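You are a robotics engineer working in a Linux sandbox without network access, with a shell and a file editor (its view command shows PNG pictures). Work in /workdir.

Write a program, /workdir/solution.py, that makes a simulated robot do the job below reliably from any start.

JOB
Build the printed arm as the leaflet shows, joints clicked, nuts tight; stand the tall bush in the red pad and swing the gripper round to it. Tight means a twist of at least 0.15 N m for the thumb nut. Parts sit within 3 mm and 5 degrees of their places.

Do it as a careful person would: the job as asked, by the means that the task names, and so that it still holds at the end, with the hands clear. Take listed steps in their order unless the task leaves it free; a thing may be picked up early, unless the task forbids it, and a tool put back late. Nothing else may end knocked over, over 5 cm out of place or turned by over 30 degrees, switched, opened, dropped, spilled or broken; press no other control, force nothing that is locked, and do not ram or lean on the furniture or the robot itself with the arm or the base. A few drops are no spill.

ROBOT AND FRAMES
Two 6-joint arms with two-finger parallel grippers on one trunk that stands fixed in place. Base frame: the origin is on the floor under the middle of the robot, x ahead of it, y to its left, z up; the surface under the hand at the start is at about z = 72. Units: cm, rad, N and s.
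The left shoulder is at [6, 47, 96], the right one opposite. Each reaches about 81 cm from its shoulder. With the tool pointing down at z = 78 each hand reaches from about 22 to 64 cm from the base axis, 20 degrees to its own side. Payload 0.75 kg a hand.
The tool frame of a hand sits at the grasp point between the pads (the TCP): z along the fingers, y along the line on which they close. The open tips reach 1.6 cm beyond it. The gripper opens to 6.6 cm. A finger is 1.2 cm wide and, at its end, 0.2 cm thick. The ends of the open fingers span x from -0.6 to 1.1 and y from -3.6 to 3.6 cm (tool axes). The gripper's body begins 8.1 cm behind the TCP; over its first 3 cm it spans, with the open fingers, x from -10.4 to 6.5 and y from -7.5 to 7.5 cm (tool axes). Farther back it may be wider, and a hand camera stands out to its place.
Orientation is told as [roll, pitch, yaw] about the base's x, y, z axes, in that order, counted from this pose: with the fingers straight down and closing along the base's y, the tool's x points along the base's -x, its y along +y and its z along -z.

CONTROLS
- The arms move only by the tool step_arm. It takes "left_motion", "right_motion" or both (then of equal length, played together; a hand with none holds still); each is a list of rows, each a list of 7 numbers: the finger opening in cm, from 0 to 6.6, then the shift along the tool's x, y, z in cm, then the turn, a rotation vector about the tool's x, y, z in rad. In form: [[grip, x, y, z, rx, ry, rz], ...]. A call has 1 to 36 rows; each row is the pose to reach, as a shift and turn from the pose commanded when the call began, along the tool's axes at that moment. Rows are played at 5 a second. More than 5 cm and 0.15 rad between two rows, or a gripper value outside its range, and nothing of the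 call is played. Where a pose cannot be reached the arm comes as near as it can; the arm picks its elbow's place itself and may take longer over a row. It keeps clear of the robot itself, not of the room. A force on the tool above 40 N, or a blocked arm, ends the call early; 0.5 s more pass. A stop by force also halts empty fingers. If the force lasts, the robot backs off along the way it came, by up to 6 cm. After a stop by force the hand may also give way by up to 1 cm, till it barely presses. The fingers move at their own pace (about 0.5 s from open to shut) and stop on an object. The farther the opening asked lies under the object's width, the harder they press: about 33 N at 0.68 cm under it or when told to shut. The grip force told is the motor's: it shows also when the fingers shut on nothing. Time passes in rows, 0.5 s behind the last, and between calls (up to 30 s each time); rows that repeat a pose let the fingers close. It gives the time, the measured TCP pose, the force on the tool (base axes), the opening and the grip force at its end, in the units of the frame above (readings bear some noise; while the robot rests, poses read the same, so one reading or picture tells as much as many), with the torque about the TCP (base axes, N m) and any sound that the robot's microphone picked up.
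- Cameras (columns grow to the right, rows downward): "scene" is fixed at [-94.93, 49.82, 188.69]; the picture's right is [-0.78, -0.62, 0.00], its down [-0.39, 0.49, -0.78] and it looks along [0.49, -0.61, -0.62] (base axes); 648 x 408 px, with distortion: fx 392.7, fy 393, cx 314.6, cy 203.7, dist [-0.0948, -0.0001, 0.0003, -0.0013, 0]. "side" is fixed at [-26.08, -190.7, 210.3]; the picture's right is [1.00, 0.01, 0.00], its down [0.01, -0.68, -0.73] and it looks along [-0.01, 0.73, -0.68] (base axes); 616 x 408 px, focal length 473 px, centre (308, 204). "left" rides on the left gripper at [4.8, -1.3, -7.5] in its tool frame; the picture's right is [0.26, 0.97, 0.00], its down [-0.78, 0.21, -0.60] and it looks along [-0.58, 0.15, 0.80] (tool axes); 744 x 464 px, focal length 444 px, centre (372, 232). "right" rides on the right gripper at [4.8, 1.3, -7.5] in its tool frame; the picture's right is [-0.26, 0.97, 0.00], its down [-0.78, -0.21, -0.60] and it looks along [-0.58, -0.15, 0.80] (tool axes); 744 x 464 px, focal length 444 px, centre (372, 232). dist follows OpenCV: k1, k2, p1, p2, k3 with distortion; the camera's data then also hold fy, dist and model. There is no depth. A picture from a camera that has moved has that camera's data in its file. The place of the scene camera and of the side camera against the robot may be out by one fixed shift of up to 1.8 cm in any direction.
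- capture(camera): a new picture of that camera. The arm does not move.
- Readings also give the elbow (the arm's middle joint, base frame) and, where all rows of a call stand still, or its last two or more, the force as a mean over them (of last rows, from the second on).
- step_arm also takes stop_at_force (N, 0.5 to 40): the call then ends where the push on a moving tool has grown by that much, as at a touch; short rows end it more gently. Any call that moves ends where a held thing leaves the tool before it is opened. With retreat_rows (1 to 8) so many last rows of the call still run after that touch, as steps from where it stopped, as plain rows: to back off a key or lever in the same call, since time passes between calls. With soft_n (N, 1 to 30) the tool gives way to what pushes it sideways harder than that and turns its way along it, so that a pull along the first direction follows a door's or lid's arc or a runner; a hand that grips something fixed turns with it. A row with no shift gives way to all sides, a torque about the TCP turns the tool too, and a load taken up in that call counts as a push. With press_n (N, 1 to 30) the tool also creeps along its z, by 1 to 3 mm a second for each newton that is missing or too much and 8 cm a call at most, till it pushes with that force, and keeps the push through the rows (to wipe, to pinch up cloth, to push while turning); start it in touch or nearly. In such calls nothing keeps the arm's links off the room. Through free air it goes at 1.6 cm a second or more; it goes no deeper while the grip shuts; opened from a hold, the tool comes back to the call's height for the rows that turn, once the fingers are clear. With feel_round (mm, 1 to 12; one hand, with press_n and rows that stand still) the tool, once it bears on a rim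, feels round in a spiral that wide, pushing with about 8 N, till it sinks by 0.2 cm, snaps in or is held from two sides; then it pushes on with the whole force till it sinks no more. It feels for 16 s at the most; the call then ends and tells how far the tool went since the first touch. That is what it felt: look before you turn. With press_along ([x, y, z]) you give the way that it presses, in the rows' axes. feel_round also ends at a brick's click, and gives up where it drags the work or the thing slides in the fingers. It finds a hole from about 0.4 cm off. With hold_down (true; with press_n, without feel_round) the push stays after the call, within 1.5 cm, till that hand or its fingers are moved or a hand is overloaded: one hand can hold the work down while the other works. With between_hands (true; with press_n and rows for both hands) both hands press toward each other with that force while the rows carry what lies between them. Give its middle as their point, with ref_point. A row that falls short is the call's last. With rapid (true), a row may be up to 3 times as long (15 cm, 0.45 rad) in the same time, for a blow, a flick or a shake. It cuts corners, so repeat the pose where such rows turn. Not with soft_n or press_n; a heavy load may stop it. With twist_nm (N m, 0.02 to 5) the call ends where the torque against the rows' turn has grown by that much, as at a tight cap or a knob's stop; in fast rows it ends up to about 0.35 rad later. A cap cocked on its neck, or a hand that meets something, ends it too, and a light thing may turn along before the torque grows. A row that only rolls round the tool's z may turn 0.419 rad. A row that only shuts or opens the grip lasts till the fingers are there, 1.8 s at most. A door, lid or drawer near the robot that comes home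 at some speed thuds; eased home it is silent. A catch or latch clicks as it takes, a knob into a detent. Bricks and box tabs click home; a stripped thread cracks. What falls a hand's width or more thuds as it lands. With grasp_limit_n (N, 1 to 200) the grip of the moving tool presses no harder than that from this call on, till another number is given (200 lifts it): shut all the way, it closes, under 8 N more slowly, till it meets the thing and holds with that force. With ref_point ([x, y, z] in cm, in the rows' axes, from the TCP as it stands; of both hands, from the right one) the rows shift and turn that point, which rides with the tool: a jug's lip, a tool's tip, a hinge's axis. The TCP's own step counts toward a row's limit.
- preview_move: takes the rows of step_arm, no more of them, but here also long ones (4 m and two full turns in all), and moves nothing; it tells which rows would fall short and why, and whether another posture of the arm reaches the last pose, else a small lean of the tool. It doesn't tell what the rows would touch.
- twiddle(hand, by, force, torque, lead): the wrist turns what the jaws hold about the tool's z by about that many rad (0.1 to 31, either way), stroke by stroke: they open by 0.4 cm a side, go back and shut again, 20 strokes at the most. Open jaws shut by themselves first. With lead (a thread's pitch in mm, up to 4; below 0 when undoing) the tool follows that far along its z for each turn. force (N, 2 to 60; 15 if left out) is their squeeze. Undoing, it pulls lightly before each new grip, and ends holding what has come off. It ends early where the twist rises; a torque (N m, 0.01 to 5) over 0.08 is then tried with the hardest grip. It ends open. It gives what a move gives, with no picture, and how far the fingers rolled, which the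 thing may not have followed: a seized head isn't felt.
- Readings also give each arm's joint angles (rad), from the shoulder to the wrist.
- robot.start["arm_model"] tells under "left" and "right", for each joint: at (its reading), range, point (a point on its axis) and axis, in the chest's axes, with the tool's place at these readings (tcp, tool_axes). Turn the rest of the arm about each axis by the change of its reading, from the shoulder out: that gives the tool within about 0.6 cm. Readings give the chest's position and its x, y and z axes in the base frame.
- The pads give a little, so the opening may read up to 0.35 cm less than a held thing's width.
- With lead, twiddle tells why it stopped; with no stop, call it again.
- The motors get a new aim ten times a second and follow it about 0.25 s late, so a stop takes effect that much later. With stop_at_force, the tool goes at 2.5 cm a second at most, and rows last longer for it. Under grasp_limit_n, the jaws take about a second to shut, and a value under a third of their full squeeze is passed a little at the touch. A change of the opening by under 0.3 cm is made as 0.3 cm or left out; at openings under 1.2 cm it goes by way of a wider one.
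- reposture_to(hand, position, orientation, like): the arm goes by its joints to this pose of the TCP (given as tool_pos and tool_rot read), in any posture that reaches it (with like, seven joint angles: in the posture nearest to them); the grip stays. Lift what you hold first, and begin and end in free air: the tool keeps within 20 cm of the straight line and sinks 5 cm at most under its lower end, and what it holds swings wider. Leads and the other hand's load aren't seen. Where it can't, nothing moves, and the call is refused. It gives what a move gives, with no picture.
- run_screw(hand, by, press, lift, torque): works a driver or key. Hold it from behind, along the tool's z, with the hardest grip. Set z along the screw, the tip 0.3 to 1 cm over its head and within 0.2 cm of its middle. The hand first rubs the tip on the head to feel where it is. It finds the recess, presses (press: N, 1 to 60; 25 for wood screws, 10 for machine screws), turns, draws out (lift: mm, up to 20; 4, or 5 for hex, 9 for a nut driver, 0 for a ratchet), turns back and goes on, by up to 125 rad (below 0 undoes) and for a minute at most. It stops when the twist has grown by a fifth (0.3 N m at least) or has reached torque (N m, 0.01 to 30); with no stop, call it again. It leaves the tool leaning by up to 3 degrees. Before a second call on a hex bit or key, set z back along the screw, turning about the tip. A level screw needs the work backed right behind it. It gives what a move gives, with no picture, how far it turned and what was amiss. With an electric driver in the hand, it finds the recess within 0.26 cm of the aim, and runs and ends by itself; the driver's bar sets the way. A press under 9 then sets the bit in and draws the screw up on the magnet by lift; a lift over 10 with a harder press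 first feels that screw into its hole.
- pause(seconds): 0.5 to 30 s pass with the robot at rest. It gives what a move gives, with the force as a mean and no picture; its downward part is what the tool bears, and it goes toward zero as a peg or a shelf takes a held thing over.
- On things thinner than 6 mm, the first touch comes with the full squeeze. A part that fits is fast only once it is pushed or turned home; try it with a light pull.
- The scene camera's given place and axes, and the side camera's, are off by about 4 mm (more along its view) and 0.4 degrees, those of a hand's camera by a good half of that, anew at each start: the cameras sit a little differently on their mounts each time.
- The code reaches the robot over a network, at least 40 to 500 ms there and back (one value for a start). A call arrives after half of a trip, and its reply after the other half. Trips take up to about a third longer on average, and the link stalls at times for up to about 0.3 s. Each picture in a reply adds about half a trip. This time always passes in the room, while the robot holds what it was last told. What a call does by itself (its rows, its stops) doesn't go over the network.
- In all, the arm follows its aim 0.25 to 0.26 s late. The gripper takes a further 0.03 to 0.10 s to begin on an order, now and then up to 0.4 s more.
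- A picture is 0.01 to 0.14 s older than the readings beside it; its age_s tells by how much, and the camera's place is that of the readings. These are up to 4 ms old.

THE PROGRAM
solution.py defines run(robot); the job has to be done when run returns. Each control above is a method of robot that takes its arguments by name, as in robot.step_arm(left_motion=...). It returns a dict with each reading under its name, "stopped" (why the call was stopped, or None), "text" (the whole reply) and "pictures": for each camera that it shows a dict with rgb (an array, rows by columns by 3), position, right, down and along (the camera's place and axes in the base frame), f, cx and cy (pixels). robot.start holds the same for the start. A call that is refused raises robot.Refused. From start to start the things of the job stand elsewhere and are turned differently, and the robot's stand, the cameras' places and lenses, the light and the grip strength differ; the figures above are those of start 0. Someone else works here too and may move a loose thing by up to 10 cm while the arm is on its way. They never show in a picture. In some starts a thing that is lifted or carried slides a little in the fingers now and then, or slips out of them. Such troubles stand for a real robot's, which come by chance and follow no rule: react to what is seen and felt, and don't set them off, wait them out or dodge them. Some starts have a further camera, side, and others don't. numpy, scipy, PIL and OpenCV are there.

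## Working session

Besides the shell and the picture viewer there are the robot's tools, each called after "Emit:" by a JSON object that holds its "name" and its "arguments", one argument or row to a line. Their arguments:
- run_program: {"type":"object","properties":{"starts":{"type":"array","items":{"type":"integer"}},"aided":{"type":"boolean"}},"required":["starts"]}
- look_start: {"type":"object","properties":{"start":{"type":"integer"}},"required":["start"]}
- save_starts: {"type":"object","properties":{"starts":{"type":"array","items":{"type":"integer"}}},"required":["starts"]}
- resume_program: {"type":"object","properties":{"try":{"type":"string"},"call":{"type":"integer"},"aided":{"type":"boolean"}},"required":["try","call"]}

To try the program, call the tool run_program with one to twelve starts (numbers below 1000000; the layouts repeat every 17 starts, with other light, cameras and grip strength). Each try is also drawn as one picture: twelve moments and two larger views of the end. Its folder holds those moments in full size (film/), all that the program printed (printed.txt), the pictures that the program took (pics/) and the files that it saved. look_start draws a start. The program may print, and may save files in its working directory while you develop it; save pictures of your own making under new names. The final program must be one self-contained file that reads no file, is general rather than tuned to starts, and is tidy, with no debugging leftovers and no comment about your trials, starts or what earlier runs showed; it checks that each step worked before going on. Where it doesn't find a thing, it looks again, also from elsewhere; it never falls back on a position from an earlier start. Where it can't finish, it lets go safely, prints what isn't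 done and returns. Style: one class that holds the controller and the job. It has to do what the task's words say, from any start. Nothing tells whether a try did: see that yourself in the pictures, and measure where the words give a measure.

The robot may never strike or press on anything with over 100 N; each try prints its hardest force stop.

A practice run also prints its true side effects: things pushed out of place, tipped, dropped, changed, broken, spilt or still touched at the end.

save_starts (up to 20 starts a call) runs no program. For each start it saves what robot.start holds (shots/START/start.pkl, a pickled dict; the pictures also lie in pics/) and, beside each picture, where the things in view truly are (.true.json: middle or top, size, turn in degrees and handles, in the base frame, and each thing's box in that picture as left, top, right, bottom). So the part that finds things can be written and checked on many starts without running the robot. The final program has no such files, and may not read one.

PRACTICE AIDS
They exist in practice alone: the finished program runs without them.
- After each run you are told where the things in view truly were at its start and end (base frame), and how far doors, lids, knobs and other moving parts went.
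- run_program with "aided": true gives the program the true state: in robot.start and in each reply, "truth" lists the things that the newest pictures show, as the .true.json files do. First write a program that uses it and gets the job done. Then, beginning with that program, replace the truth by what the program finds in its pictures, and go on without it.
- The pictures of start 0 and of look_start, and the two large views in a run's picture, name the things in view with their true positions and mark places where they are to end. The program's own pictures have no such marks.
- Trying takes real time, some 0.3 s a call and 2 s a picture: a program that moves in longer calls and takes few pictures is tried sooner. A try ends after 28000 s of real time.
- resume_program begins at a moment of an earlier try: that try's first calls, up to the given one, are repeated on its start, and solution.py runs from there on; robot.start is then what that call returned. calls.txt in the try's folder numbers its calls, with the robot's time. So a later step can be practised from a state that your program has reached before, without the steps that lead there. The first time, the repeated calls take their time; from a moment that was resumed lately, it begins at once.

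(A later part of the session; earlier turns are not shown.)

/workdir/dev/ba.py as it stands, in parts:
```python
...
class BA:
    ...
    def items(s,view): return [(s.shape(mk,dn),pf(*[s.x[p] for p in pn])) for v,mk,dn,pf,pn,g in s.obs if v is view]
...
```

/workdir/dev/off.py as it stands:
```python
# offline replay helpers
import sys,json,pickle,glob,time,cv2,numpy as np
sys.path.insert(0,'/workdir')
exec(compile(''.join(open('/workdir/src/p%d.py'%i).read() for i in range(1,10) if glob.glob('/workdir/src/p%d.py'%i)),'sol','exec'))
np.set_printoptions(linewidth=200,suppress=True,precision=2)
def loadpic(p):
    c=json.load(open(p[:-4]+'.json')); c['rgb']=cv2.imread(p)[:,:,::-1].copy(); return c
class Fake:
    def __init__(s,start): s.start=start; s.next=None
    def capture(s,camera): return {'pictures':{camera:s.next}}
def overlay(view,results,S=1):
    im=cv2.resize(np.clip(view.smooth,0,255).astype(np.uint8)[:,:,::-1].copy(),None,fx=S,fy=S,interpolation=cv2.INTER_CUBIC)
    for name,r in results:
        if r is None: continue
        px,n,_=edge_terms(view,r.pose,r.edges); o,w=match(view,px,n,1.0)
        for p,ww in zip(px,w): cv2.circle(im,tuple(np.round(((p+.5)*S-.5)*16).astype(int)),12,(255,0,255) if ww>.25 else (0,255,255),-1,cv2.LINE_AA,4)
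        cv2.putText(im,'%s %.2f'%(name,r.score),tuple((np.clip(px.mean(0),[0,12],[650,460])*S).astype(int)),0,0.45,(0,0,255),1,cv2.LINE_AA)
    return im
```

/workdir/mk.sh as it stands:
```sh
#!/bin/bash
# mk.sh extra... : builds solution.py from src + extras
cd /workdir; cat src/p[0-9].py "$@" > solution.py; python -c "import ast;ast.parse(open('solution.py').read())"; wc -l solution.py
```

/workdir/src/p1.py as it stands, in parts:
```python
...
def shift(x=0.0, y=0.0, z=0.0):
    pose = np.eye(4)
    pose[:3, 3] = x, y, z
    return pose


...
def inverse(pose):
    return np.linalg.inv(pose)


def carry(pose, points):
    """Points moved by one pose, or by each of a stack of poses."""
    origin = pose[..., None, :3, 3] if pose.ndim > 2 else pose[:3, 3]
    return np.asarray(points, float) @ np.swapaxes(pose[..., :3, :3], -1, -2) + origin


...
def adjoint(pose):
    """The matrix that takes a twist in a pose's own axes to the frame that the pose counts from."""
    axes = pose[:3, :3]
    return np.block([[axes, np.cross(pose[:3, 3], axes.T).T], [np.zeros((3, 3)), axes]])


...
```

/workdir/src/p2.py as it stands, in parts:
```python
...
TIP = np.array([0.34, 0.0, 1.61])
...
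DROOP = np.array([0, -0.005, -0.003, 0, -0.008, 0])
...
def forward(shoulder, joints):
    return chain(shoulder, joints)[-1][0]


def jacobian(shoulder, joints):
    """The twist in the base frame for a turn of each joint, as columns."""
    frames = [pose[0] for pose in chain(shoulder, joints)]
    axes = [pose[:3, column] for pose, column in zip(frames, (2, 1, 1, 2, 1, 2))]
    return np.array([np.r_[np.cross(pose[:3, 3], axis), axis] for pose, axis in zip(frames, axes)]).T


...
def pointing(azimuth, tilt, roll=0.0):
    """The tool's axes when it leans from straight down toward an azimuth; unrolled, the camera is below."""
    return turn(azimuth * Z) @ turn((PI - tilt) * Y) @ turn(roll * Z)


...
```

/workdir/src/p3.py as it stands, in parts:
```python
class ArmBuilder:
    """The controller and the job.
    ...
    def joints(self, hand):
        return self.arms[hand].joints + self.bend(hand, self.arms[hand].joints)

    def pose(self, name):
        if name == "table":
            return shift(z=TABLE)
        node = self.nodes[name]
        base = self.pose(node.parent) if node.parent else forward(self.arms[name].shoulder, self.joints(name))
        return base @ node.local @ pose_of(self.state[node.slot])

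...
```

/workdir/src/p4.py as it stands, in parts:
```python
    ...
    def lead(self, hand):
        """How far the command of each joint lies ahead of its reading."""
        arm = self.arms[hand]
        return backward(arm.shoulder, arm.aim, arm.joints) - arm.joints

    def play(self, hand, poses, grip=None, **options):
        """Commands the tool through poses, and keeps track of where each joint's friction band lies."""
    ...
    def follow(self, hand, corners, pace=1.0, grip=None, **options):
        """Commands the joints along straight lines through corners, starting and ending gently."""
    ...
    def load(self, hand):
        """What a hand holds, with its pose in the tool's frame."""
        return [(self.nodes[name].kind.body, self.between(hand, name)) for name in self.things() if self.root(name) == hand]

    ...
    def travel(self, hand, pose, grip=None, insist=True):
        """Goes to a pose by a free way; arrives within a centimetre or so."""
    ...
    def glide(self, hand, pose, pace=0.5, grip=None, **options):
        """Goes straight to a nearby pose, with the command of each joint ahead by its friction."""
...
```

View /workdir/v/a.png

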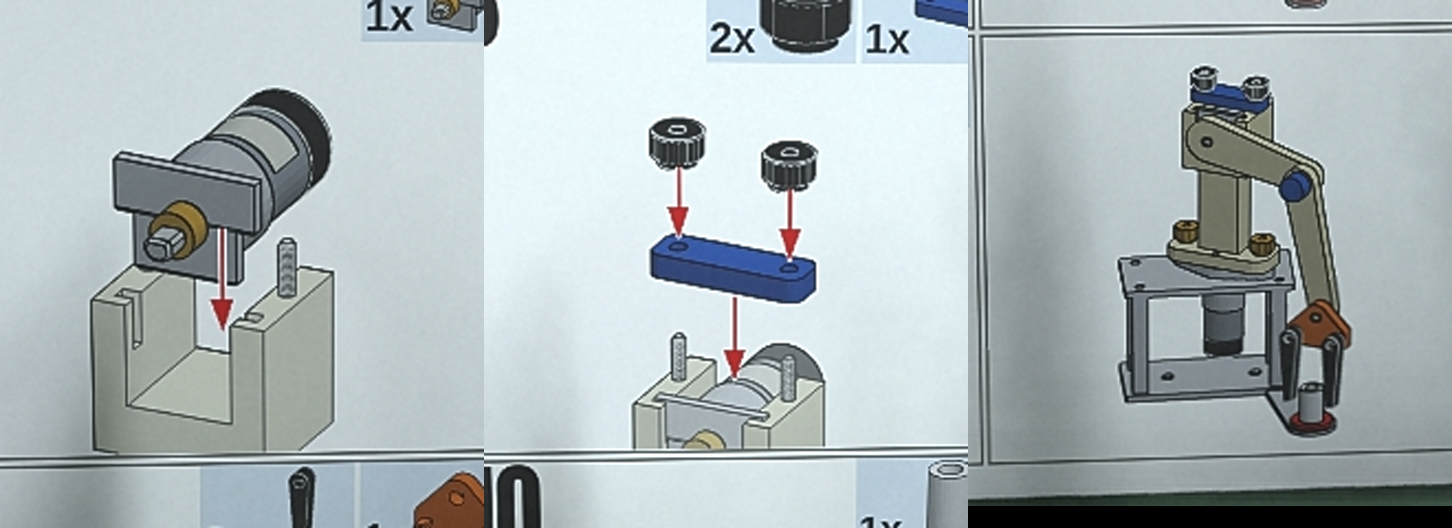

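```bash
cd /workdir; ls runs/010_start24; head -12 runs/010_start24/calls.txt | cut -c1-220; head -c 1500 runs/010_start24/texts.txt; python - <<'E'
import json,glob
for f in sorted(glob.glob('shots/0/pics/*.true.json')):
    for t in json.load(open(f))['things']: print(f[-18:-10],t['name'],t['centre'],t.get('size'),t.get('yaw'))
E
```

```text
calls.txt
film
film.png
log.pkl
pics
printed.txt
solution.py
texts.txt
1 0.8 s reposture_to
2 2.6 s step_arm
3 3.6 s pause
4 3.7 s capture
5 5.6 s step_arm
6 6.6 s pause
7 6.7 s capture
8 8.9 s step_arm
9 10.0 s pause
10 10.1 s capture
11 11.9 s step_arm
12 12.9 s pause
t: 0.8
left_tool_pos: [30.95, 17.17, 108.94]
left_tool_rot: [0.01, 0.009, -0.004]
left_force: [-0.4, 1.1, -0.2]
left_moment: [0.04, -0.02, 0.02]
left_grip_width: 6.61
left_grasp_force: 0.1
left_joint angles: [0.874, 0.117, 0.0, 1.326, 0.0, 1.712, 0.871]
left_elbow: [11.98, 39.8, 125.11]
right_tool_pos: [31.59, -15.85, 104.44]
right_tool_rot: [-0.016, 0.012, 0.004]
right_force: [1.2, 1.2, 5.0]
right_moment: [-0.03, 0.0, 0.06]
right_grip_width: 6.61
right_grasp_force: 0.1
right_joint angles: [0.883, 0.162, 0.0, 1.417, 0.0, 1.583, 0.88]
right_elbow: [12.79, -38.7, 124.6]
chest position: [-0.01, -0.01, 96.0]
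chest axes: [[1.0, 0.0, 0.0], [0.0, 1.0, 0.0], [0.0, 0.0, 1.0]]
t: 22.3
left_tool_pos: [30.96, 17.14, 108.73]
left_tool_rot: [0.014, 0.012, -0.003]
left_force: [0.0, -0.1, 2.7]
left_moment: [0.02, 0.0, 0.04]
left_grip_width: 6.61
left_grasp_force: 0.1
left_joint angles: [0.874, 0.12, 0.0, 1.328, 0.0, 1.712, 0.871]
left_elbow: [12.09, 39.7, 125.1]
right_tool_pos: [36.06, -30.13, 103.58]
right_tool_rot: [-0.001, -0.347, 0.497]
right_force: [9.1, 5.0, 2.6]
right_moment: [-0.1, -0.01, 0.02]
right_grip_width: 6.61
right_grasp_force: 0.2
right_joint angles: [0.517, -0.262, 0.0, 1.972, -0.009, 1.086, 0.021]
right_elbow: [4.2, -48.01, 126.51]
chest position: [-0.01, -0.01, 96.0]
chest axes: [[1.0, 0.0, 0.0], [0.0, 1.0, 0.0], [0.0, 0.0, 1.0]]
000_left arm foot [55.3, 15.9, 73.2] [9.7, 4.5, 2.5] -66.0
000_left gear motor [43.8, 7.7, 73.9] [5.0, 3.7, 9.6] -120.0
000_left motor clamp [31.3, -3.5, 72.5] [6.8, 2.2, 1.0] -93.0
000_left tall bush [29.1, -19.5, 73.8] [2.1, 2.1, 3.6] -100.0
000_left arm column [63.6, 7.4, 76.6] [3.8, 2.4, 9.3] -106.0
000_left shoulder bracket [67.9, 16.5, 75.6] [6.2, 5.2, 7.3] -92.0
000_left upper arm [55.1, -27.5, 73.6] [12.9, 5.4, 3.3] -90.0
000_left forearm [48.8, -25.5, 73.2] [5.2, 14.9, 2.4] -12.0
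000_left elbow cap [32.5, -13.1, 72.7] [2.4, 2.4, 1.4] -96.0
000_left gripper body [38.9, -21.4, 73.2] [5.8, 4.2, 2.4] -101.0
000_left gripper finger [37.1, -28.5, 72.6] [1.6, 7.2, 1.2] -93.0
000_left gripper finger [37.1, -32.9, 72.6] [1.6, 7.2, 1.2] -78.0
000_left thumb nut [40.7, 29.3, 72.7] [2.2, 2.2, 1.4] 143.0
000_left thumb nut [35.4, 8.6, 72.7] [2.2, 2.2, 1.4] -177.0
000_left thumb nut [41.4, 22.0, 72.7] [2.2, 2.2, 1.4] -163.0
000_left thumb nut [35.8, 20.8, 72.7] [2.2, 2.2, 1.4] -177.0
00_right arm foot [55.3, 15.9, 73.2] [9.7, 4.5, 2.5] -66.0
00_right gear motor [43.8, 7.7, 73.9] [5.0, 3.7, 9.6] -120.0
00_right motor clamp [31.3, -3.5, 72.5] [6.8, 2.2, 1.0] -93.0
00_right tall bush [29.1, -19.5, 73.8] [2.1, 2.1, 3.6] -100.0
00_right arm column [63.6, 7.4, 76.6] [3.8, 2.4, 9.3] -106.0
00_right shoulder bracket [67.9, 16.5, 75.6] [6.2, 5.2, 7.3] -92.0
00_right upper arm [55.1, -27.5, 73.6] [12.9, 5.4, 3.3] -90.0
00_right forearm [48.8, -25.5, 73.2] [5.2, 14.9, 2.4] -12.0
00_right elbow cap [32.5, -13.1, 72.7] [2.4, 2.4, 1.4] -96.0
00_right gripper body [38.9, -21.4, 73.2] [5.8, 4.2, 2.4] -101.0
00_right gripper finger [37.1, -28.5, 72.6] [1.6, 7.2, 1.2] -93.0
00_right gripper finger [37.1, -32.9, 72.6] [1.6, 7.2, 1.2] -78.0
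00_right thumb nut [40.7, 29.3, 72.7] [2.2, 2.2, 1.4] 143.0
00_right thumb nut [35.4, 8.6, 72.7] [2.2, 2.2, 1.4] -177.0
00_right thumb nut [41.4, 22.0, 72.7] [2.2, 2.2, 1.4] -163.0
00_right thumb nut [35.8, 20.8, 72.7] [2.2, 2.2, 1.4] -177.0
00_scene arm foot [55.3, 15.9, 73.2] [9.7, 4.5, 2.5] -66.0
00_scene gear motor [43.8, 7.7, 73.9] [5.0, 3.7, 9.6] -120.0
00_scene motor clamp [31.3, -3.5, 72.5] [6.8, 2.2, 1.0] -93.0
00_scene tall bush [29.1, -19.5, 73.8] [2.1, 2.1, 3.6] -100.0
00_scene arm column [63.6, 7.4, 76.6] [3.8, 2.4, 9.3] -106.0
00_scene shoulder bracket [67.9, 16.5, 75.6] [6.2, 5.2, 7.3] -92.0
00_scene upper arm [55.1, -27.5, 73.6] [12.9, 5.4, 3.3] -90.0
00_scene forearm [48.8, -25.5, 73.2] [5.2, 14.9, 2.4] -12.0
00_scene elbow cap [32.5, -13.1, 72.7] [2.4, 2.4, 1.4] -96.0
00_scene gripper body [38.9, -21.4, 73.2] [5.8, 4.2, 2.4] -101.0
00_scene gripper finger [37.1, -28.5, 72.6] [1.6, 7.2, 1.2] -93.0
00_scene gripper finger [37.1, -32.9, 72.6] [1.6, 7.2, 1.2] -78.0
00_scene thumb nut [40.7, 29.3, 72.7] [2.2, 2.2, 1.4] 143.0
00_scene thumb nut [35.4, 8.6, 72.7] [2.2, 2.2, 1.4] -177.0
00_scene thumb nut [41.4, 22.0, 72.7] [2.2, 2.2, 1.4] -163.0
00_scene thumb nut [35.8, 20.8, 72.7] [2.2, 2.2, 1.4] -177.0
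000_side arm foot [55.3, 15.9, 73.2] [9.7, 4.5, 2.5] -66.0
000_side gear motor [43.8, 7.7, 73.9] [5.0, 3.7, 9.6] -120.0
000_side motor clamp [31.3, -3.5, 72.5] [6.8, 2.2, 1.0] -93.0
000_side tall bush [29.1, -19.5, 73.8] [2.1, 2.1, 3.6] -100.0
000_side arm column [63.6, 7.4, 76.6] [3.8, 2.4, 9.3] -106.0
000_side shoulder bracket [67.9, 16.5, 75.6] [6.2, 5.2, 7.3] -92.0
000_side upper arm [55.1, -27.5, 73.6] [12.9, 5.4, 3.3] -90.0
000_side forearm [48.8, -25.5, 73.2] [5.2, 14.9, 2.4] -12.0
000_side elbow cap [32.5, -13.1, 72.7] [2.4, 2.4, 1.4] -96.0
000_side gripper body [38.9, -21.4, 73.2] [5.8, 4.2, 2.4] -101.0
000_side gripper finger [37.1, -28.5, 72.6] [1.6, 7.2, 1.2] -93.0
000_side gripper finger [37.1, -32.9, 72.6] [1.6, 7.2, 1.2] -78.0
000_side thumb nut [40.7, 29.3, 72.7] [2.2, 2.2, 1.4] 143.0
000_side thumb nut [35.4, 8.6, 72.7] [2.2, 2.2, 1.4] -177.0
000_side thumb nut [41.4, 22.0, 72.7] [2.2, 2.2, 1.4] -163.0
000_side thumb nut [35.8, 20.8, 72.7] [2.2, 2.2, 1.4] -177.0
```

```bash
cd /workdir; cat > dev/e11.py <<'E'

def run(robot):
    import pickle
    b=ArmBuilder(robot); log=[]; h='right'; arm=b.arms[h]; f=open('texts.txt','w')
    def rec(tag,r):
        keep=[l for l in r['text'].split('\n') if not l.startswith(('left','chest','right_joint','right_elbow'))]
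        f.write('== %s lead %s\n%s\n'%(tag,(b.lead(h)*1000).round(1),' | '.join(keep))); f.flush()
        log.append((tag,arm.joints.copy(),b.lead(h),{k:v for k,v in r.items() if k!='pictures'}))
    P=shift(48,-40,72+2)@pointing(0.3,0.6)@shift(*-TIP)
    b.travel(h,P,0)
    rec('free',b.play(h,[arm.aim]*3))
    rec('down',b.glide(h,shift(z=-2.5)@b.pose(h)))
    rec('still',b.play(h,[arm.aim]*3))
    K=np.array([100,265,227,30,37,30.])
    def push(F,tag):
        J=jacobian(arm.shoulder,arm.joints); p=carry(forward(arm.shoulder,arm.joints),TIP)
        tau=J.T@np.r_[F,np.cross(p,F)]/100
        b.follow(h,[arm.joints+tau/K+DROOP],0.4); rec(tag+str(F),b.play(h,[arm.aim]*4))
    for F in ([0,0,-5],[0,0,-10],[0,0,-20],[0,5,-20],[0,-5,-20],[5,0,-20],[-5,0,-20],[0,0,-28],[0,0,-5]): push(np.array(F,float),'push')
    for n in (10,20):
        along=inverse(arm.aim)[:3,:3]@-Z
        rec('press%d'%n,b.play(h,[arm.aim]*10,press_n=n,press_along=list(along)))
        rec('after',b.play(h,[arm.aim]*4))
    rec('feel',b.play(h,[arm.aim]*10,press_n=15,press_along=list(along),feel_round=4))
    rec('after',b.play(h,[arm.aim]*4))
    rec('up',b.play(h,[shift(z=3)@arm.aim]*4))
    pickle.dump(log,open('log.pkl','wb'))
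E
./mk.sh dev/e11.py
```

```text
1360 solution.py
```

Emit:
{"name": "run_program", "arguments": {
  "starts": [0]
}}

```text
start 0: the program ran to its end; ended at 73 s after 29 calls; force stops 1, the hardest at 47 N; side effects: none; picture: runs/011_start0/film.png
truly, at the start (base frame, cm): arm foot middle [55.3, 15.9, 73.2], turned -66.0 degrees; gear motor middle [43.8, 7.7, 73.9], turned -120.0 degrees; motor clamp middle [31.3, -3.5, 72.5], turned -93.0 degrees; tall bush middle [29.1, -19.5, 73.8], turned -100.0 degrees; arm column middle [63.6, 7.4, 76.6], turned -106.0 degrees; shoulder bracket middle [67.9, 16.5, 75.6], turned -92.0 degrees; upper arm middle [55.1, -27.5, 73.6], turned -90.0 degrees; forearm middle [48.8, -25.5, 73.2], turned -12.0 degrees; elbow cap middle [32.5, -13.1, 72.7], turned -96.0 degrees; gripper body middle [38.9, -21.4, 73.2], turned -101.0 degrees; gripper finger middle [37.1, -28.5, 72.6], turned -93.0 degrees; gripper finger middle [37.1, -32.9, 72.6], turned -78.0 degrees; thumb nut middle [40.7, 29.3, 72.7], turned 143.0 degrees; thumb nut middle [35.4, 8.6, 72.7], turned -177.0 degrees; thumb nut middle [41.4, 22.0, 72.7], turned -163.0 degrees; thumb nut middle [35.8, 20.8, 72.7], turned -177.0 degrees
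truly, at the end (base frame, cm): arm foot middle [55.3, 15.9, 73.2], turned -66.0 degrees; gear motor middle [43.8, 7.7, 73.9], turned -120.0 degrees; motor clamp middle [31.3, -3.5, 72.5], turned -93.0 degrees; tall bush middle [29.1, -19.5, 73.8], turned -100.0 degrees; arm column middle [63.6, 7.4, 76.6], turned -106.0 degrees; shoulder bracket middle [67.9, 16.5, 75.6], turned -92.0 degrees; upper arm middle [55.1, -27.5, 73.6], turned -90.0 degrees; forearm middle [48.8, -25.5, 73.2], turned -12.0 degrees; elbow cap middle [32.5, -13.1, 72.7], turned -96.0 degrees; gripper body middle [38.9, -21.4, 73.2], turned -101.0 degrees; gripper finger middle [37.1, -28.5, 72.6], turned -93.0 degrees; gripper finger middle [37.1, -32.9, 72.6], turned -78.0 degrees; thumb nut middle [40.7, 29.3, 72.7], turned 143.0 degrees; thumb nut middle [35.4, 8.6, 72.7], turned -177.0 degrees; thumb nut middle [41.4, 22.0, 72.7], turned -163.0 degrees; thumb nut middle [35.8, 20.8, 72.7], turned -177.0 degrees
```

```bash
cd /workdir; sed 's/right_//g; s/grip_width[^|]*|//; s/grasp_force[^|]*|//' runs/011_start0/texts.txt
```

```text
== free lead [ -9.8   6.3  10.6  45.8  -0.8 -55.8]
t: 7.2 | tool_pos: [47.27, -39.89, 75.43] | tool_rot: [0.012, -0.59, 0.293] | force: [1.9, 0.9, 3.0] | mean force: [1.73, 0.74, 2.7] | moment: [0.1, -0.14, 0.11] |   right joints allow a turn about the tool's z of: [5.76, -0.349]
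== down lead [0. 0. 0. 0. 0. 0.]
t: 9.1 | tool_pos: [47.65, -40.06, 74.25] | tool_rot: [0.007, -0.604, 0.286] | force: [0.1, -0.5, 2.3] | moment: [-0.16, 0.27, 0.03] |   right joints allow a turn about the tool's z of: [5.934, -0.175] | stops so far: 1, the hardest at 47 N | stopped in row 4 (right hand): the force on the tool passed its limit at 47 N (the readings are from after the stop); the commanded pose is now the measured one
== still lead [-1.7 -0.2 -0.5 -4.6 -0.3  3.1]
t: 10.7 | tool_pos: [47.63, -40.01, 74.24] | tool_rot: [0.007, -0.604, 0.286] | force: [0.9, -0.8, 3.0] | mean force: [0.71, -0.57, 2.3] | moment: [-0.13, 0.23, 0.02] |   right joints allow a turn about the tool's z of: [5.934, -0.175] | stops so far: 1, the hardest at 47 N
== push[ 0.  0. -5.] lead [ -0.5   3.4   4.   12.9 -19.1 -18.5]
t: 14.0 | tool_pos: [47.63, -39.96, 74.24] | tool_rot: [0.012, -0.601, 0.281] | force: [0.1, 0.6, 2.8] | mean force: [0.25, 0.07, 1.75] | moment: [0.16, -0.35, -0.01] |   right joints allow a turn about the tool's z of: [5.934, -0.175] | stops so far: 1, the hardest at 47 N
== push[  0.   0. -10.] lead [ -4.2  13.4  14.    3.4 -16.4  -8.7]
t: 17.3 | tool_pos: [47.64, -39.94, 74.24] | tool_rot: [0.007, -0.588, 0.283] | force: [3.9, 1.0, 6.8] | mean force: [4.11, 0.44, 6.13] | moment: [0.17, -0.36, 0.12] |   right joints allow a turn about the tool's z of: [5.934, -0.175] | stops so far: 1, the hardest at 47 N
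== push[  0.   0. -20.] lead [ -6.3  30.5  33.3  52.8 -22.7 -59.4]
t: 20.7 | tool_pos: [47.65, -39.86, 74.22] | tool_rot: [0.002, -0.56, 0.288] | force: [4.4, 1.9, 12.9] | mean force: [4.76, 3.34, 13.51] | moment: [0.26, -0.49, -0.03] |   right joints allow a turn about the tool's z of: [5.934, -0.175] | stops so far: 1, the hardest at 47 N
== push[  0.   5. -20.] lead [ 15.7  27.8  24.4   7.2 -23.4  -7.5]
t: 24.3 | tool_pos: [47.66, -39.82, 74.2] | tool_rot: [-0.011, -0.545, 0.304] | force: [4.5, 0.0, 11.1] | mean force: [3.65, -0.5, 11.29] | moment: [0.27, -0.52, -0.01] |   right joints allow a turn about the tool's z of: [5.934, -0.349] | stops so far: 1, the hardest at 47 N
== push[  0.  -5. -20.] lead [-27.9  29.9  29.8  54.  -41.  -65.9]
t: 27.7 | tool_pos: [47.58, -39.8, 74.15] | tool_rot: [-0.014, -0.52, 0.298] | force: [7.8, 8.2, 14.5] | mean force: [6.97, 7.25, 13.18] | moment: [0.33, -0.49, 0.18] |   right joints allow a turn about the tool's z of: [5.934, -0.524] | stops so far: 1, the hardest at 47 N
== push[  5.   0. -20.] lead [ -8.5  23.2  15.9  65.3 -13.9 -70.7]
t: 31.9 | tool_pos: [47.55, -39.77, 74.11] | tool_rot: [-0.018, -0.503, 0.298] | force: [-0.6, 1.9, 9.5] | mean force: [-1.12, 2.6, 10.18] | moment: [0.37, -0.32, 0.05] |   right joints allow a turn about the tool's z of: [5.934, -0.524] | stops so far: 1, the hardest at 47 N
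== push[ -5.   0. -20.] lead [-10.8  31.7  30.7  -0.  -32.4  -9.1]
t: 35.4 | tool_pos: [47.12, -39.7, 73.87] | tool_rot: [-0.035, -0.471, 0.307] | force: [5.4, 4.5, 10.4] | mean force: [5.68, 4.57, 10.23] | moment: [0.44, -0.56, 0.06] |   right joints allow a turn about the tool's z of: [6.109, -1.396] | stops so far: 1, the hardest at 47 N
== push[  0.   0. -28.] lead [ -8.4  38.   32.1  57.5 -40.7 -56.8]
t: 38.7 | tool_pos: [47.02, -39.67, 73.76] | tool_rot: [-0.049, -0.452, 0.318] | force: [6.2, 6.0, 13.8] | mean force: [5.73, 5.95, 13.21] | moment: [0.26, -0.33, -0.04] |   right joints allow a turn about the tool's z of: [6.109, -2.094] | stops so far: 1, the hardest at 47 N
== push[ 0.  0. -5.] lead [ -3.1   4.3   4.8  34.1  -8.1 -38.7]
t: 42.4 | tool_pos: [47.04, -39.65, 73.81] | tool_rot: [-0.052, -0.448, 0.316] | force: [2.4, 0.0, 0.5] | mean force: [2.66, 1.05, 1.09] | moment: [0.08, -0.15, 0.11] |   right joints allow a turn about the tool's z of: [6.109, -2.618] | stops so far: 1, the hardest at 47 N
== press10 lead [   1.1    4.7    8.6 -193.8   -9.6  194.3]
t: 45.3 | tool_pos: [47.32, -39.83, 73.94] | tool_rot: [-0.058, -0.455, 0.318] | force: [-11.4, 1.0, 21.5] | mean force: [-8.14, 0.94, 15.43] | moment: [-0.34, 0.62, 0.01] |   right joints allow a turn about the tool's z of: [6.109, -0.524] | stops so far: 1, the hardest at 47 N
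== after lead [   1.1    4.8    8.3 -201.3   -9.8  201.8]
t: 47.1 | tool_pos: [47.31, -39.83, 73.94] | tool_rot: [-0.058, -0.455, 0.318] | force: [-12.2, 1.1, 22.0] | mean force: [-11.45, 1.24, 22.58] | moment: [-0.35, 0.61, 0.02] |   right joints allow a turn about the tool's z of: [6.109, -0.524] | stops so far: 1, the hardest at 47 N
== press20 lead [   1.7    4.9    7.6 -239.2  -12.3  240.1]
t: 50.0 | tool_pos: [47.33, -39.84, 73.95] | tool_rot: [-0.058, -0.457, 0.318] | force: [-11.3, 0.7, 21.8] | mean force: [-12.4, 1.06, 23.93] | moment: [-0.29, 0.59, -0.04] |   right joints allow a turn about the tool's z of: [6.109, -0.524] | stops so far: 1, the hardest at 47 N
== after lead [   1.1    4.9    7.6 -291.2  -11.9  289.8]
t: 51.8 | tool_pos: [47.33, -39.84, 73.95] | tool_rot: [-0.058, -0.457, 0.316] | force: [-11.0, 0.3, 21.8] | mean force: [-10.97, 0.81, 22.61] | moment: [-0.29, 0.6, 0.02] |   right joints allow a turn about the tool's z of: [6.109, -0.524] | stops so far: 1, the hardest at 47 N
== feel lead [   4.7    9.4   -2.  -495.1  -28.7  365.1]
t: 69.0 | tool_pos: [47.34, -40.0, 74.09] | tool_rot: [0.005, -0.473, 0.169] | force: [-8.3, -5.4, 21.3] | mean force: [-5.13, -3.53, 17.57] | moment: [0.3, -0.02, -0.68] |   right hand out of reach, approached as far as the arm can: row 10 (row 10: joint 6 at its end (1 is at the shoulder); short by 0.0 cm and 0.0 rad) | right joints allow a turn about the tool's z of: [0.0, 0.0] | the right tool went since the first touch: [-0.11, -0.03, 0.0] | stops so far: 1, the hardest at 47 N
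== after lead [   4.7    9.4   -2.  -495.1  -28.7  365.1]
t: 70.7 | tool_pos: [47.34, -40.0, 74.09] | tool_rot: [0.005, -0.473, 0.169] | force: [-8.0, -6.0, 21.0] | mean force: [-7.83, -5.45, 21.36] | moment: [0.29, -0.02, -0.65] |   right joints allow a turn about the tool's z of: [0.0, 0.0] | stops so far: 1, the hardest at 47 N
== up lead [ -37.8  -34.4   -1.6  278.9  -23.8 -325.8]
t: 72.5 | tool_pos: [46.14, -38.82, 75.24] | tool_rot: [-0.051, -0.422, 0.302] | force: [7.4, 0.8, -8.6] | mean force: [6.88, 1.96, -8.84] | moment: [0.17, -0.28, -0.07] |   right joints allow a turn about the tool's z of: [6.109, -0.175] | stops so far: 1, the hardest at 47 N
```

```bash
cd /workdir; cat > dev/e11.py <<'E'

def run(robot):
    import pickle
    b=ArmBuilder(robot); log=[]; h='right'; arm=b.arms[h]; f=open('texts.txt','w')
    def rec(tag,r):
        keep=[l for l in r['text'].split('\n') if not l.startswith(('left','chest','right_joint','right_elbow','right_gr','right joints','right_force','stops so'))]
        f.write('== %s lead %s %s\n'%(tag,(b.lead(h)*1000).round(1),' | '.join(keep).replace('right_',''))); f.flush()
        log.append((tag,arm.joints.copy(),b.lead(h),{k:v for k,v in r.items() if k!='pictures'}))
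    P=shift(50,-42,72+2)@pointing(0.1,0.0)@shift(*-TIP)
    b.travel(h,P,0)
    rec('free',b.play(h,[arm.aim]*3))
    a=arm.aim
    for k in range(12):
        z=b.pose(h)[2,3]
        rec('down',b.play(h,[shift(z=-0.1*(n+1))@arm.aim for n in range(4)]))
        if k and z-b.pose(h)[2,3]<0.1: break
    q0=arm.joints.copy()
    K=np.array([100,265,227,30,37,30.])
    J=jacobian(arm.shoulder,q0); p=carry(forward(arm.shoulder,q0),TIP)
    def push(F,tag,extra=0):
        tau=J.T@np.r_[F,np.cross(p,F)]/100
        b.follow(h,[q0+tau/K+DROOP+extra],0.3); rec(tag+str(F),b.play(h,[arm.aim]*6))
    for F in ([0,0,-5],[0,0,-10],[0,0,-20],[0,0,-30],[0,5,-25],[0,-5,-25],[5,0,-25],[-5,0,-25]): push(np.array(F,float),'push')
    for j in (0,3,4,5):
        for s in (1,-1): push(np.array([0,0,-25.]),'j%d'%j,np.eye(6)[j]*0.03*s)
    push(np.array([0,0,-3.]),'end')
    rec('up',b.glide(h,shift(z=3)@b.pose(h)))
    pickle.dump(log,open('log.pkl','wb'))
E
./mk.sh dev/e11.py
```

```text
1361 solution.py
```

Emit:
{"name": "run_program", "arguments": {
  "starts": [0]
}}

```text
start 0: the program ran to its end; ended at 84 s after 43 calls; force stops 0; side effects: none; picture: runs/012_start0/film.png
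truly, at the start (base frame, cm): arm foot middle [55.3, 15.9, 73.2], turned -66.0 degrees; gear motor middle [43.8, 7.7, 73.9], turned -120.0 degrees; motor clamp middle [31.3, -3.5, 72.5], turned -93.0 degrees; tall bush middle [29.1, -19.5, 73.8], turned -100.0 degrees; arm column middle [63.6, 7.4, 76.6], turned -106.0 degrees; shoulder bracket middle [67.9, 16.5, 75.6], turned -92.0 degrees; upper arm middle [55.1, -27.5, 73.6], turned -90.0 degrees; forearm middle [48.8, -25.5, 73.2], turned -12.0 degrees; elbow cap middle [32.5, -13.1, 72.7], turned -96.0 degrees; gripper body middle [38.9, -21.4, 73.2], turned -101.0 degrees; gripper finger middle [37.1, -28.5, 72.6], turned -93.0 degrees; gripper finger middle [37.1, -32.9, 72.6], turned -78.0 degrees; thumb nut middle [40.7, 29.3, 72.7], turned 143.0 degrees; thumb nut middle [35.4, 8.6, 72.7], turned -177.0 degrees; thumb nut middle [41.4, 22.0, 72.7], turned -163.0 degrees; thumb nut middle [35.8, 20.8, 72.7], turned -177.0 degrees
truly, at the end (base frame, cm): arm foot middle [55.3, 15.9, 73.2], turned -66.0 degrees; gear motor middle [43.8, 7.7, 73.9], turned -120.0 degrees; motor clamp middle [31.3, -3.5, 72.5], turned -93.0 degrees; tall bush middle [29.1, -19.5, 73.8], turned -100.0 degrees; arm column middle [63.6, 7.4, 76.6], turned -106.0 degrees; shoulder bracket middle [67.9, 16.5, 75.6], turned -92.0 degrees; upper arm middle [55.1, -27.5, 73.6], turned -90.0 degrees; forearm middle [48.8, -25.5, 73.2], turned -12.0 degrees; elbow cap middle [32.5, -13.1, 72.7], turned -96.0 degrees; gripper body middle [38.9, -21.4, 73.2], turned -101.0 degrees; gripper finger middle [37.1, -28.5, 72.6], turned -93.0 degrees; gripper finger middle [37.1, -32.9, 72.6], turned -78.0 degrees; thumb nut middle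 [40.7, 29.3, 72.7], turned 143.0 degrees; thumb nut middle [35.4, 8.6, 72.7], turned -177.0 degrees; thumb nut middle [41.4, 22.0, 72.7], turned -163.0 degrees; thumb nut middle [35.8, 20.8, 72.7], turned -177.0 degrees
```

```bash
cd /workdir; cat > dev/t25.py <<'E'
from off import *
log=pickle.load(open(sys.argv[1]+'/log.pkl','rb'))
sh=np.array([6,-47,96.])
A=[]
for tag,q,lead,r in log:
    F=np.array(r.get('right_mean force',r['right_force'])); M=np.array(r['right_moment'])*100
    J=jacobian(sh,q); p=forward(sh,q)[:3,3]
    tau=-J.T@np.r_[F,M+np.cross(p,F)]/100
    print('%-22s'%tag,p,F,(lead*1000).round(0),tau,r['stopped'] or '')
    A.append((lead,tau))
A=np.array(A)
for j in range(6):
    c=np.polyfit(A[:,0,j],A[:,1,j],1); print(j,c,np.std(np.polyval(c,A[:,0,j])-A[:,1,j]))
E
python dev/t25.py runs/012_start0
```

```text
free                   [ 50.46 -41.65  75.46] [-2.1  -0.2   3.11] [ -4.   2.  11. -19.  -6.   8.] [-0.01  1.09 -0.05 -0.06 -0.29 -0.01] 
down                   [ 50.34 -41.67  75.04] [-1.3  0.5  4.4] [ -4.   2.  10. -20. -11.   8.] [-0.26  1.34  0.08 -0.18 -0.61 -0.03] 
down                   [ 50.33 -41.68  74.74] [-0.3  0.1  4.9] [ -4.   4.  10. -20. -13.   9.] [-0.    1.77  0.57 -0.13 -0.41 -0.06] 
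down                   [ 50.3  -41.69  74.22] [-0.5  0.2  4.3] [ -5.   2.   8. -17. -10.   6.] [-0.09  1.45  0.35 -0.11 -0.46 -0.03] 
down                   [ 50.31 -41.69  73.86] [ 0.  -0.6  4. ] [ -5.   4.   6. -17.  -8.   6.] [ 0.31  1.42  0.45  0.06 -0.37 -0.04] 
down                   [ 50.25 -41.73  73.65] [-5.4 -1.3 10.6] [ -4.   8.   7. -17. -16.   7.] [ 0.33  3.15 -0.44  0.02 -1.45 -0.04] 
down                   [ 50.27 -41.74  73.64] [-9.9 -0.2 19.8] [ -4.  18.   4. -17. -21.   8.] [-0.42  6.1  -0.51 -0.16 -2.5  -0.02] 
push[ 0.  0. -5.]      [ 50.26 -41.74  73.64] [-11.24  -2.43   9.49] [  3.   2.   4.  -9. -13.   7.] [ 0.4   1.91 -2.55  0.32 -2.05  0.08] 
push[  0.   0. -10.]   [ 50.26 -41.75  73.64] [-6.07 -2.04 13.48] [  3.  11.   8. -11. -13.   6.] [ 0.49  4.56  0.15  0.3  -1.31  0.09] 
push[  0.   0. -20.]   [ 50.26 -41.77  73.64] [ 1.36 -0.97 23.85] [  5.  30.  12. -14.  -7.  10.] [ 0.46 10.44  5.    0.1  -0.22  0.03] 
push[  0.   0. -30.]   [ 50.26 -41.78  73.65] [-3.31 -1.88 33.01] [  5.  47.  21. -15.  -8.  10.] [ 0.64 13.7   5.18  0.21 -0.92  0.02] 
push[  0.   5. -25.]   [ 50.24 -41.77  73.64] [-7.53 -6.81 29.24] [28. 38. 15.  6. -9. 14.] [ 2.41 11.22  2.69  1.07 -1.58  0.21] 
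push[  0.  -5. -25.]   [ 50.24 -41.73  73.64] [-1.93  3.06 28.17] [-20.  39.  17. -33.  -4.   3.] [-1.31 11.96  4.96 -0.72 -0.56 -0.15] 
push[  5.   0. -25.]   [ 50.26 -41.75  73.61] [-11.81  -2.03  31.92] [  1.  34.   6. -14. -33.   9.] [ 0.15 11.06  1.16  0.2  -2.87  0.12] 
push[ -5.   0. -25.]   [ 50.21 -41.76  73.67] [ 3.95 -1.16 21.92] [  7.  43.  27. -12.  18.  12.] [ 0.66 11.07  6.59  0.26  1.21  0.07] 
j0[  0.   0. -25.]     [ 50.23 -41.77  73.64] [ 0.06 -5.86 26.86] [ 34.  38.  17. -12.  -9.  11.] [ 2.73 11.56  5.06  0.62 -0.37 -0.14] 
j0[  0.   0. -25.]     [ 50.25 -41.74  73.64] [-4.54  2.37 27.4 ] [-22.  38.  16. -28.  -7.  16.] [-1.29 11.21  3.87 -0.52 -0.92 -0.  ] 
j3[  0.   0. -25.]     [ 50.25 -41.78  73.64] [-0.67 -2.78 27.64] [ 13.  37.  17. -12.  -9.  19.] [ 1.03 11.6   4.84  0.45 -0.69  0.15] 
j3[  0.   0. -25.]     [ 50.24 -41.73  73.64] [ 0.67  0.3  29.39] [ -1.  38.  16. -30.  -7.   8.] [ 0.02 12.69  5.84 -0.21 -0.42 -0.13] 
j4[  0.   0. -25.]     [ 50.23 -41.74  73.66] [-2.32 -1.37 21.6 ] [ 2. 37. 20. -7. 15. 11.] [ 0.34  9.43  3.81  0.3  -0.15  0.15] 
j4[  0.   0. -25.]     [ 50.26 -41.75  73.61] [-6.83 -1.96 36.6 ] [  4.  39.  14. -15. -32.  14.] [ 0.49 13.99  3.94  0.1  -2.13  0.  ] 
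j5[  0.   0. -25.]     [ 50.24 -41.77  73.64] [-0.24 -1.87 28.11] [  5.  40.  12. -15.  -1.  21.] [ 0.71 12.06  5.3   0.23 -0.42  0.09] 
j5[  0.   0. -25.]     [ 50.24 -41.74  73.64] [-2.77 -1.7  26.91] [  4.  40.  13. -15.  -3.  -4.] [ 0.73 11.21  4.25  0.06 -0.69 -0.12] 
end[ 0.  0. -3.]       [ 50.26 -41.72  73.65] [-5.94 -1.81  3.8 ] [  4.   1.  -3. -16.  -5.  14.] [ 0.51  0.28 -1.8   0.15 -1.26 -0.02] 
up                     [ 49.52 -41.69  75.41] [10.5  2.1 -8.9] [  1. -22.   6. -20.   3.  11.] [-0.26 -1.4   2.81 -0.26  2.48 -0.09] 
0 [72.75  0.22] 0.20499604771608249
1 [263.58   1.39] 1.0929936950455308
2 [344.5   -1.62] 1.3918558298091808
3 [43.59  0.78] 0.1335519615846478
4 [75.93 -0.13] 0.6879253413145843
5 [ 9.7  -0.09] 0.08109000310508029
```

```bash
cd /workdir; cat > dev/t26.py <<'E'
from off import *
from scipy.optimize import least_squares
log=pickle.load(open('runs/012_start0/log.pkl','rb'))
log=[l for l in log if l[0] not in('down','up')]
sh=np.array([6,-47,96.])
def Jm(q):
    J=adjoint(shift(*-forward(sh,q)[:3,3]))@jacobian(sh,q); J[:3]/=100; return J
def res(p):
    K,o,l1,l2=p[:6],p[6:12]/1000,p[12],p[13]; R=[]
    for tag,q,lead,r in log:
        J=Jm(q); W=-np.linalg.solve(J@J.T+np.diag([l1**2]*3+[l2**2]*3),J@(K*(lead-o)))
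        R.append(np.r_[(W[:3]-r['right_mean force'])/0.3,(W[3:]-r['right_moment'])/0.03])
    return np.ravel(R)
s=least_squares(res,np.r_[43,265,227,10,37,10,np.zeros(6),0.02,0.3]); print(s.x,np.sqrt(np.mean(s.fun**2)),np.std(s.fun.reshape(-1,6),0))
J=s.jac; print(np.sqrt(np.diag(np.linalg.pinv(J.T@J))))
E
python dev/t26.py
```

```text
[ 81.11 374.15 262.14 158.01 292.78  88.3   -2.29  -2.99   0.34 -20.6   12.82  14.21   0.25   3.24] 6.273731624964735 [10.41  0.98  5.97  1.88  9.25  1.48]
[ 3.67  7.94 10.33 10.69 12.84 16.4   0.71  0.33  0.7   0.77  0.63  1.69  0.01  0.11]
```

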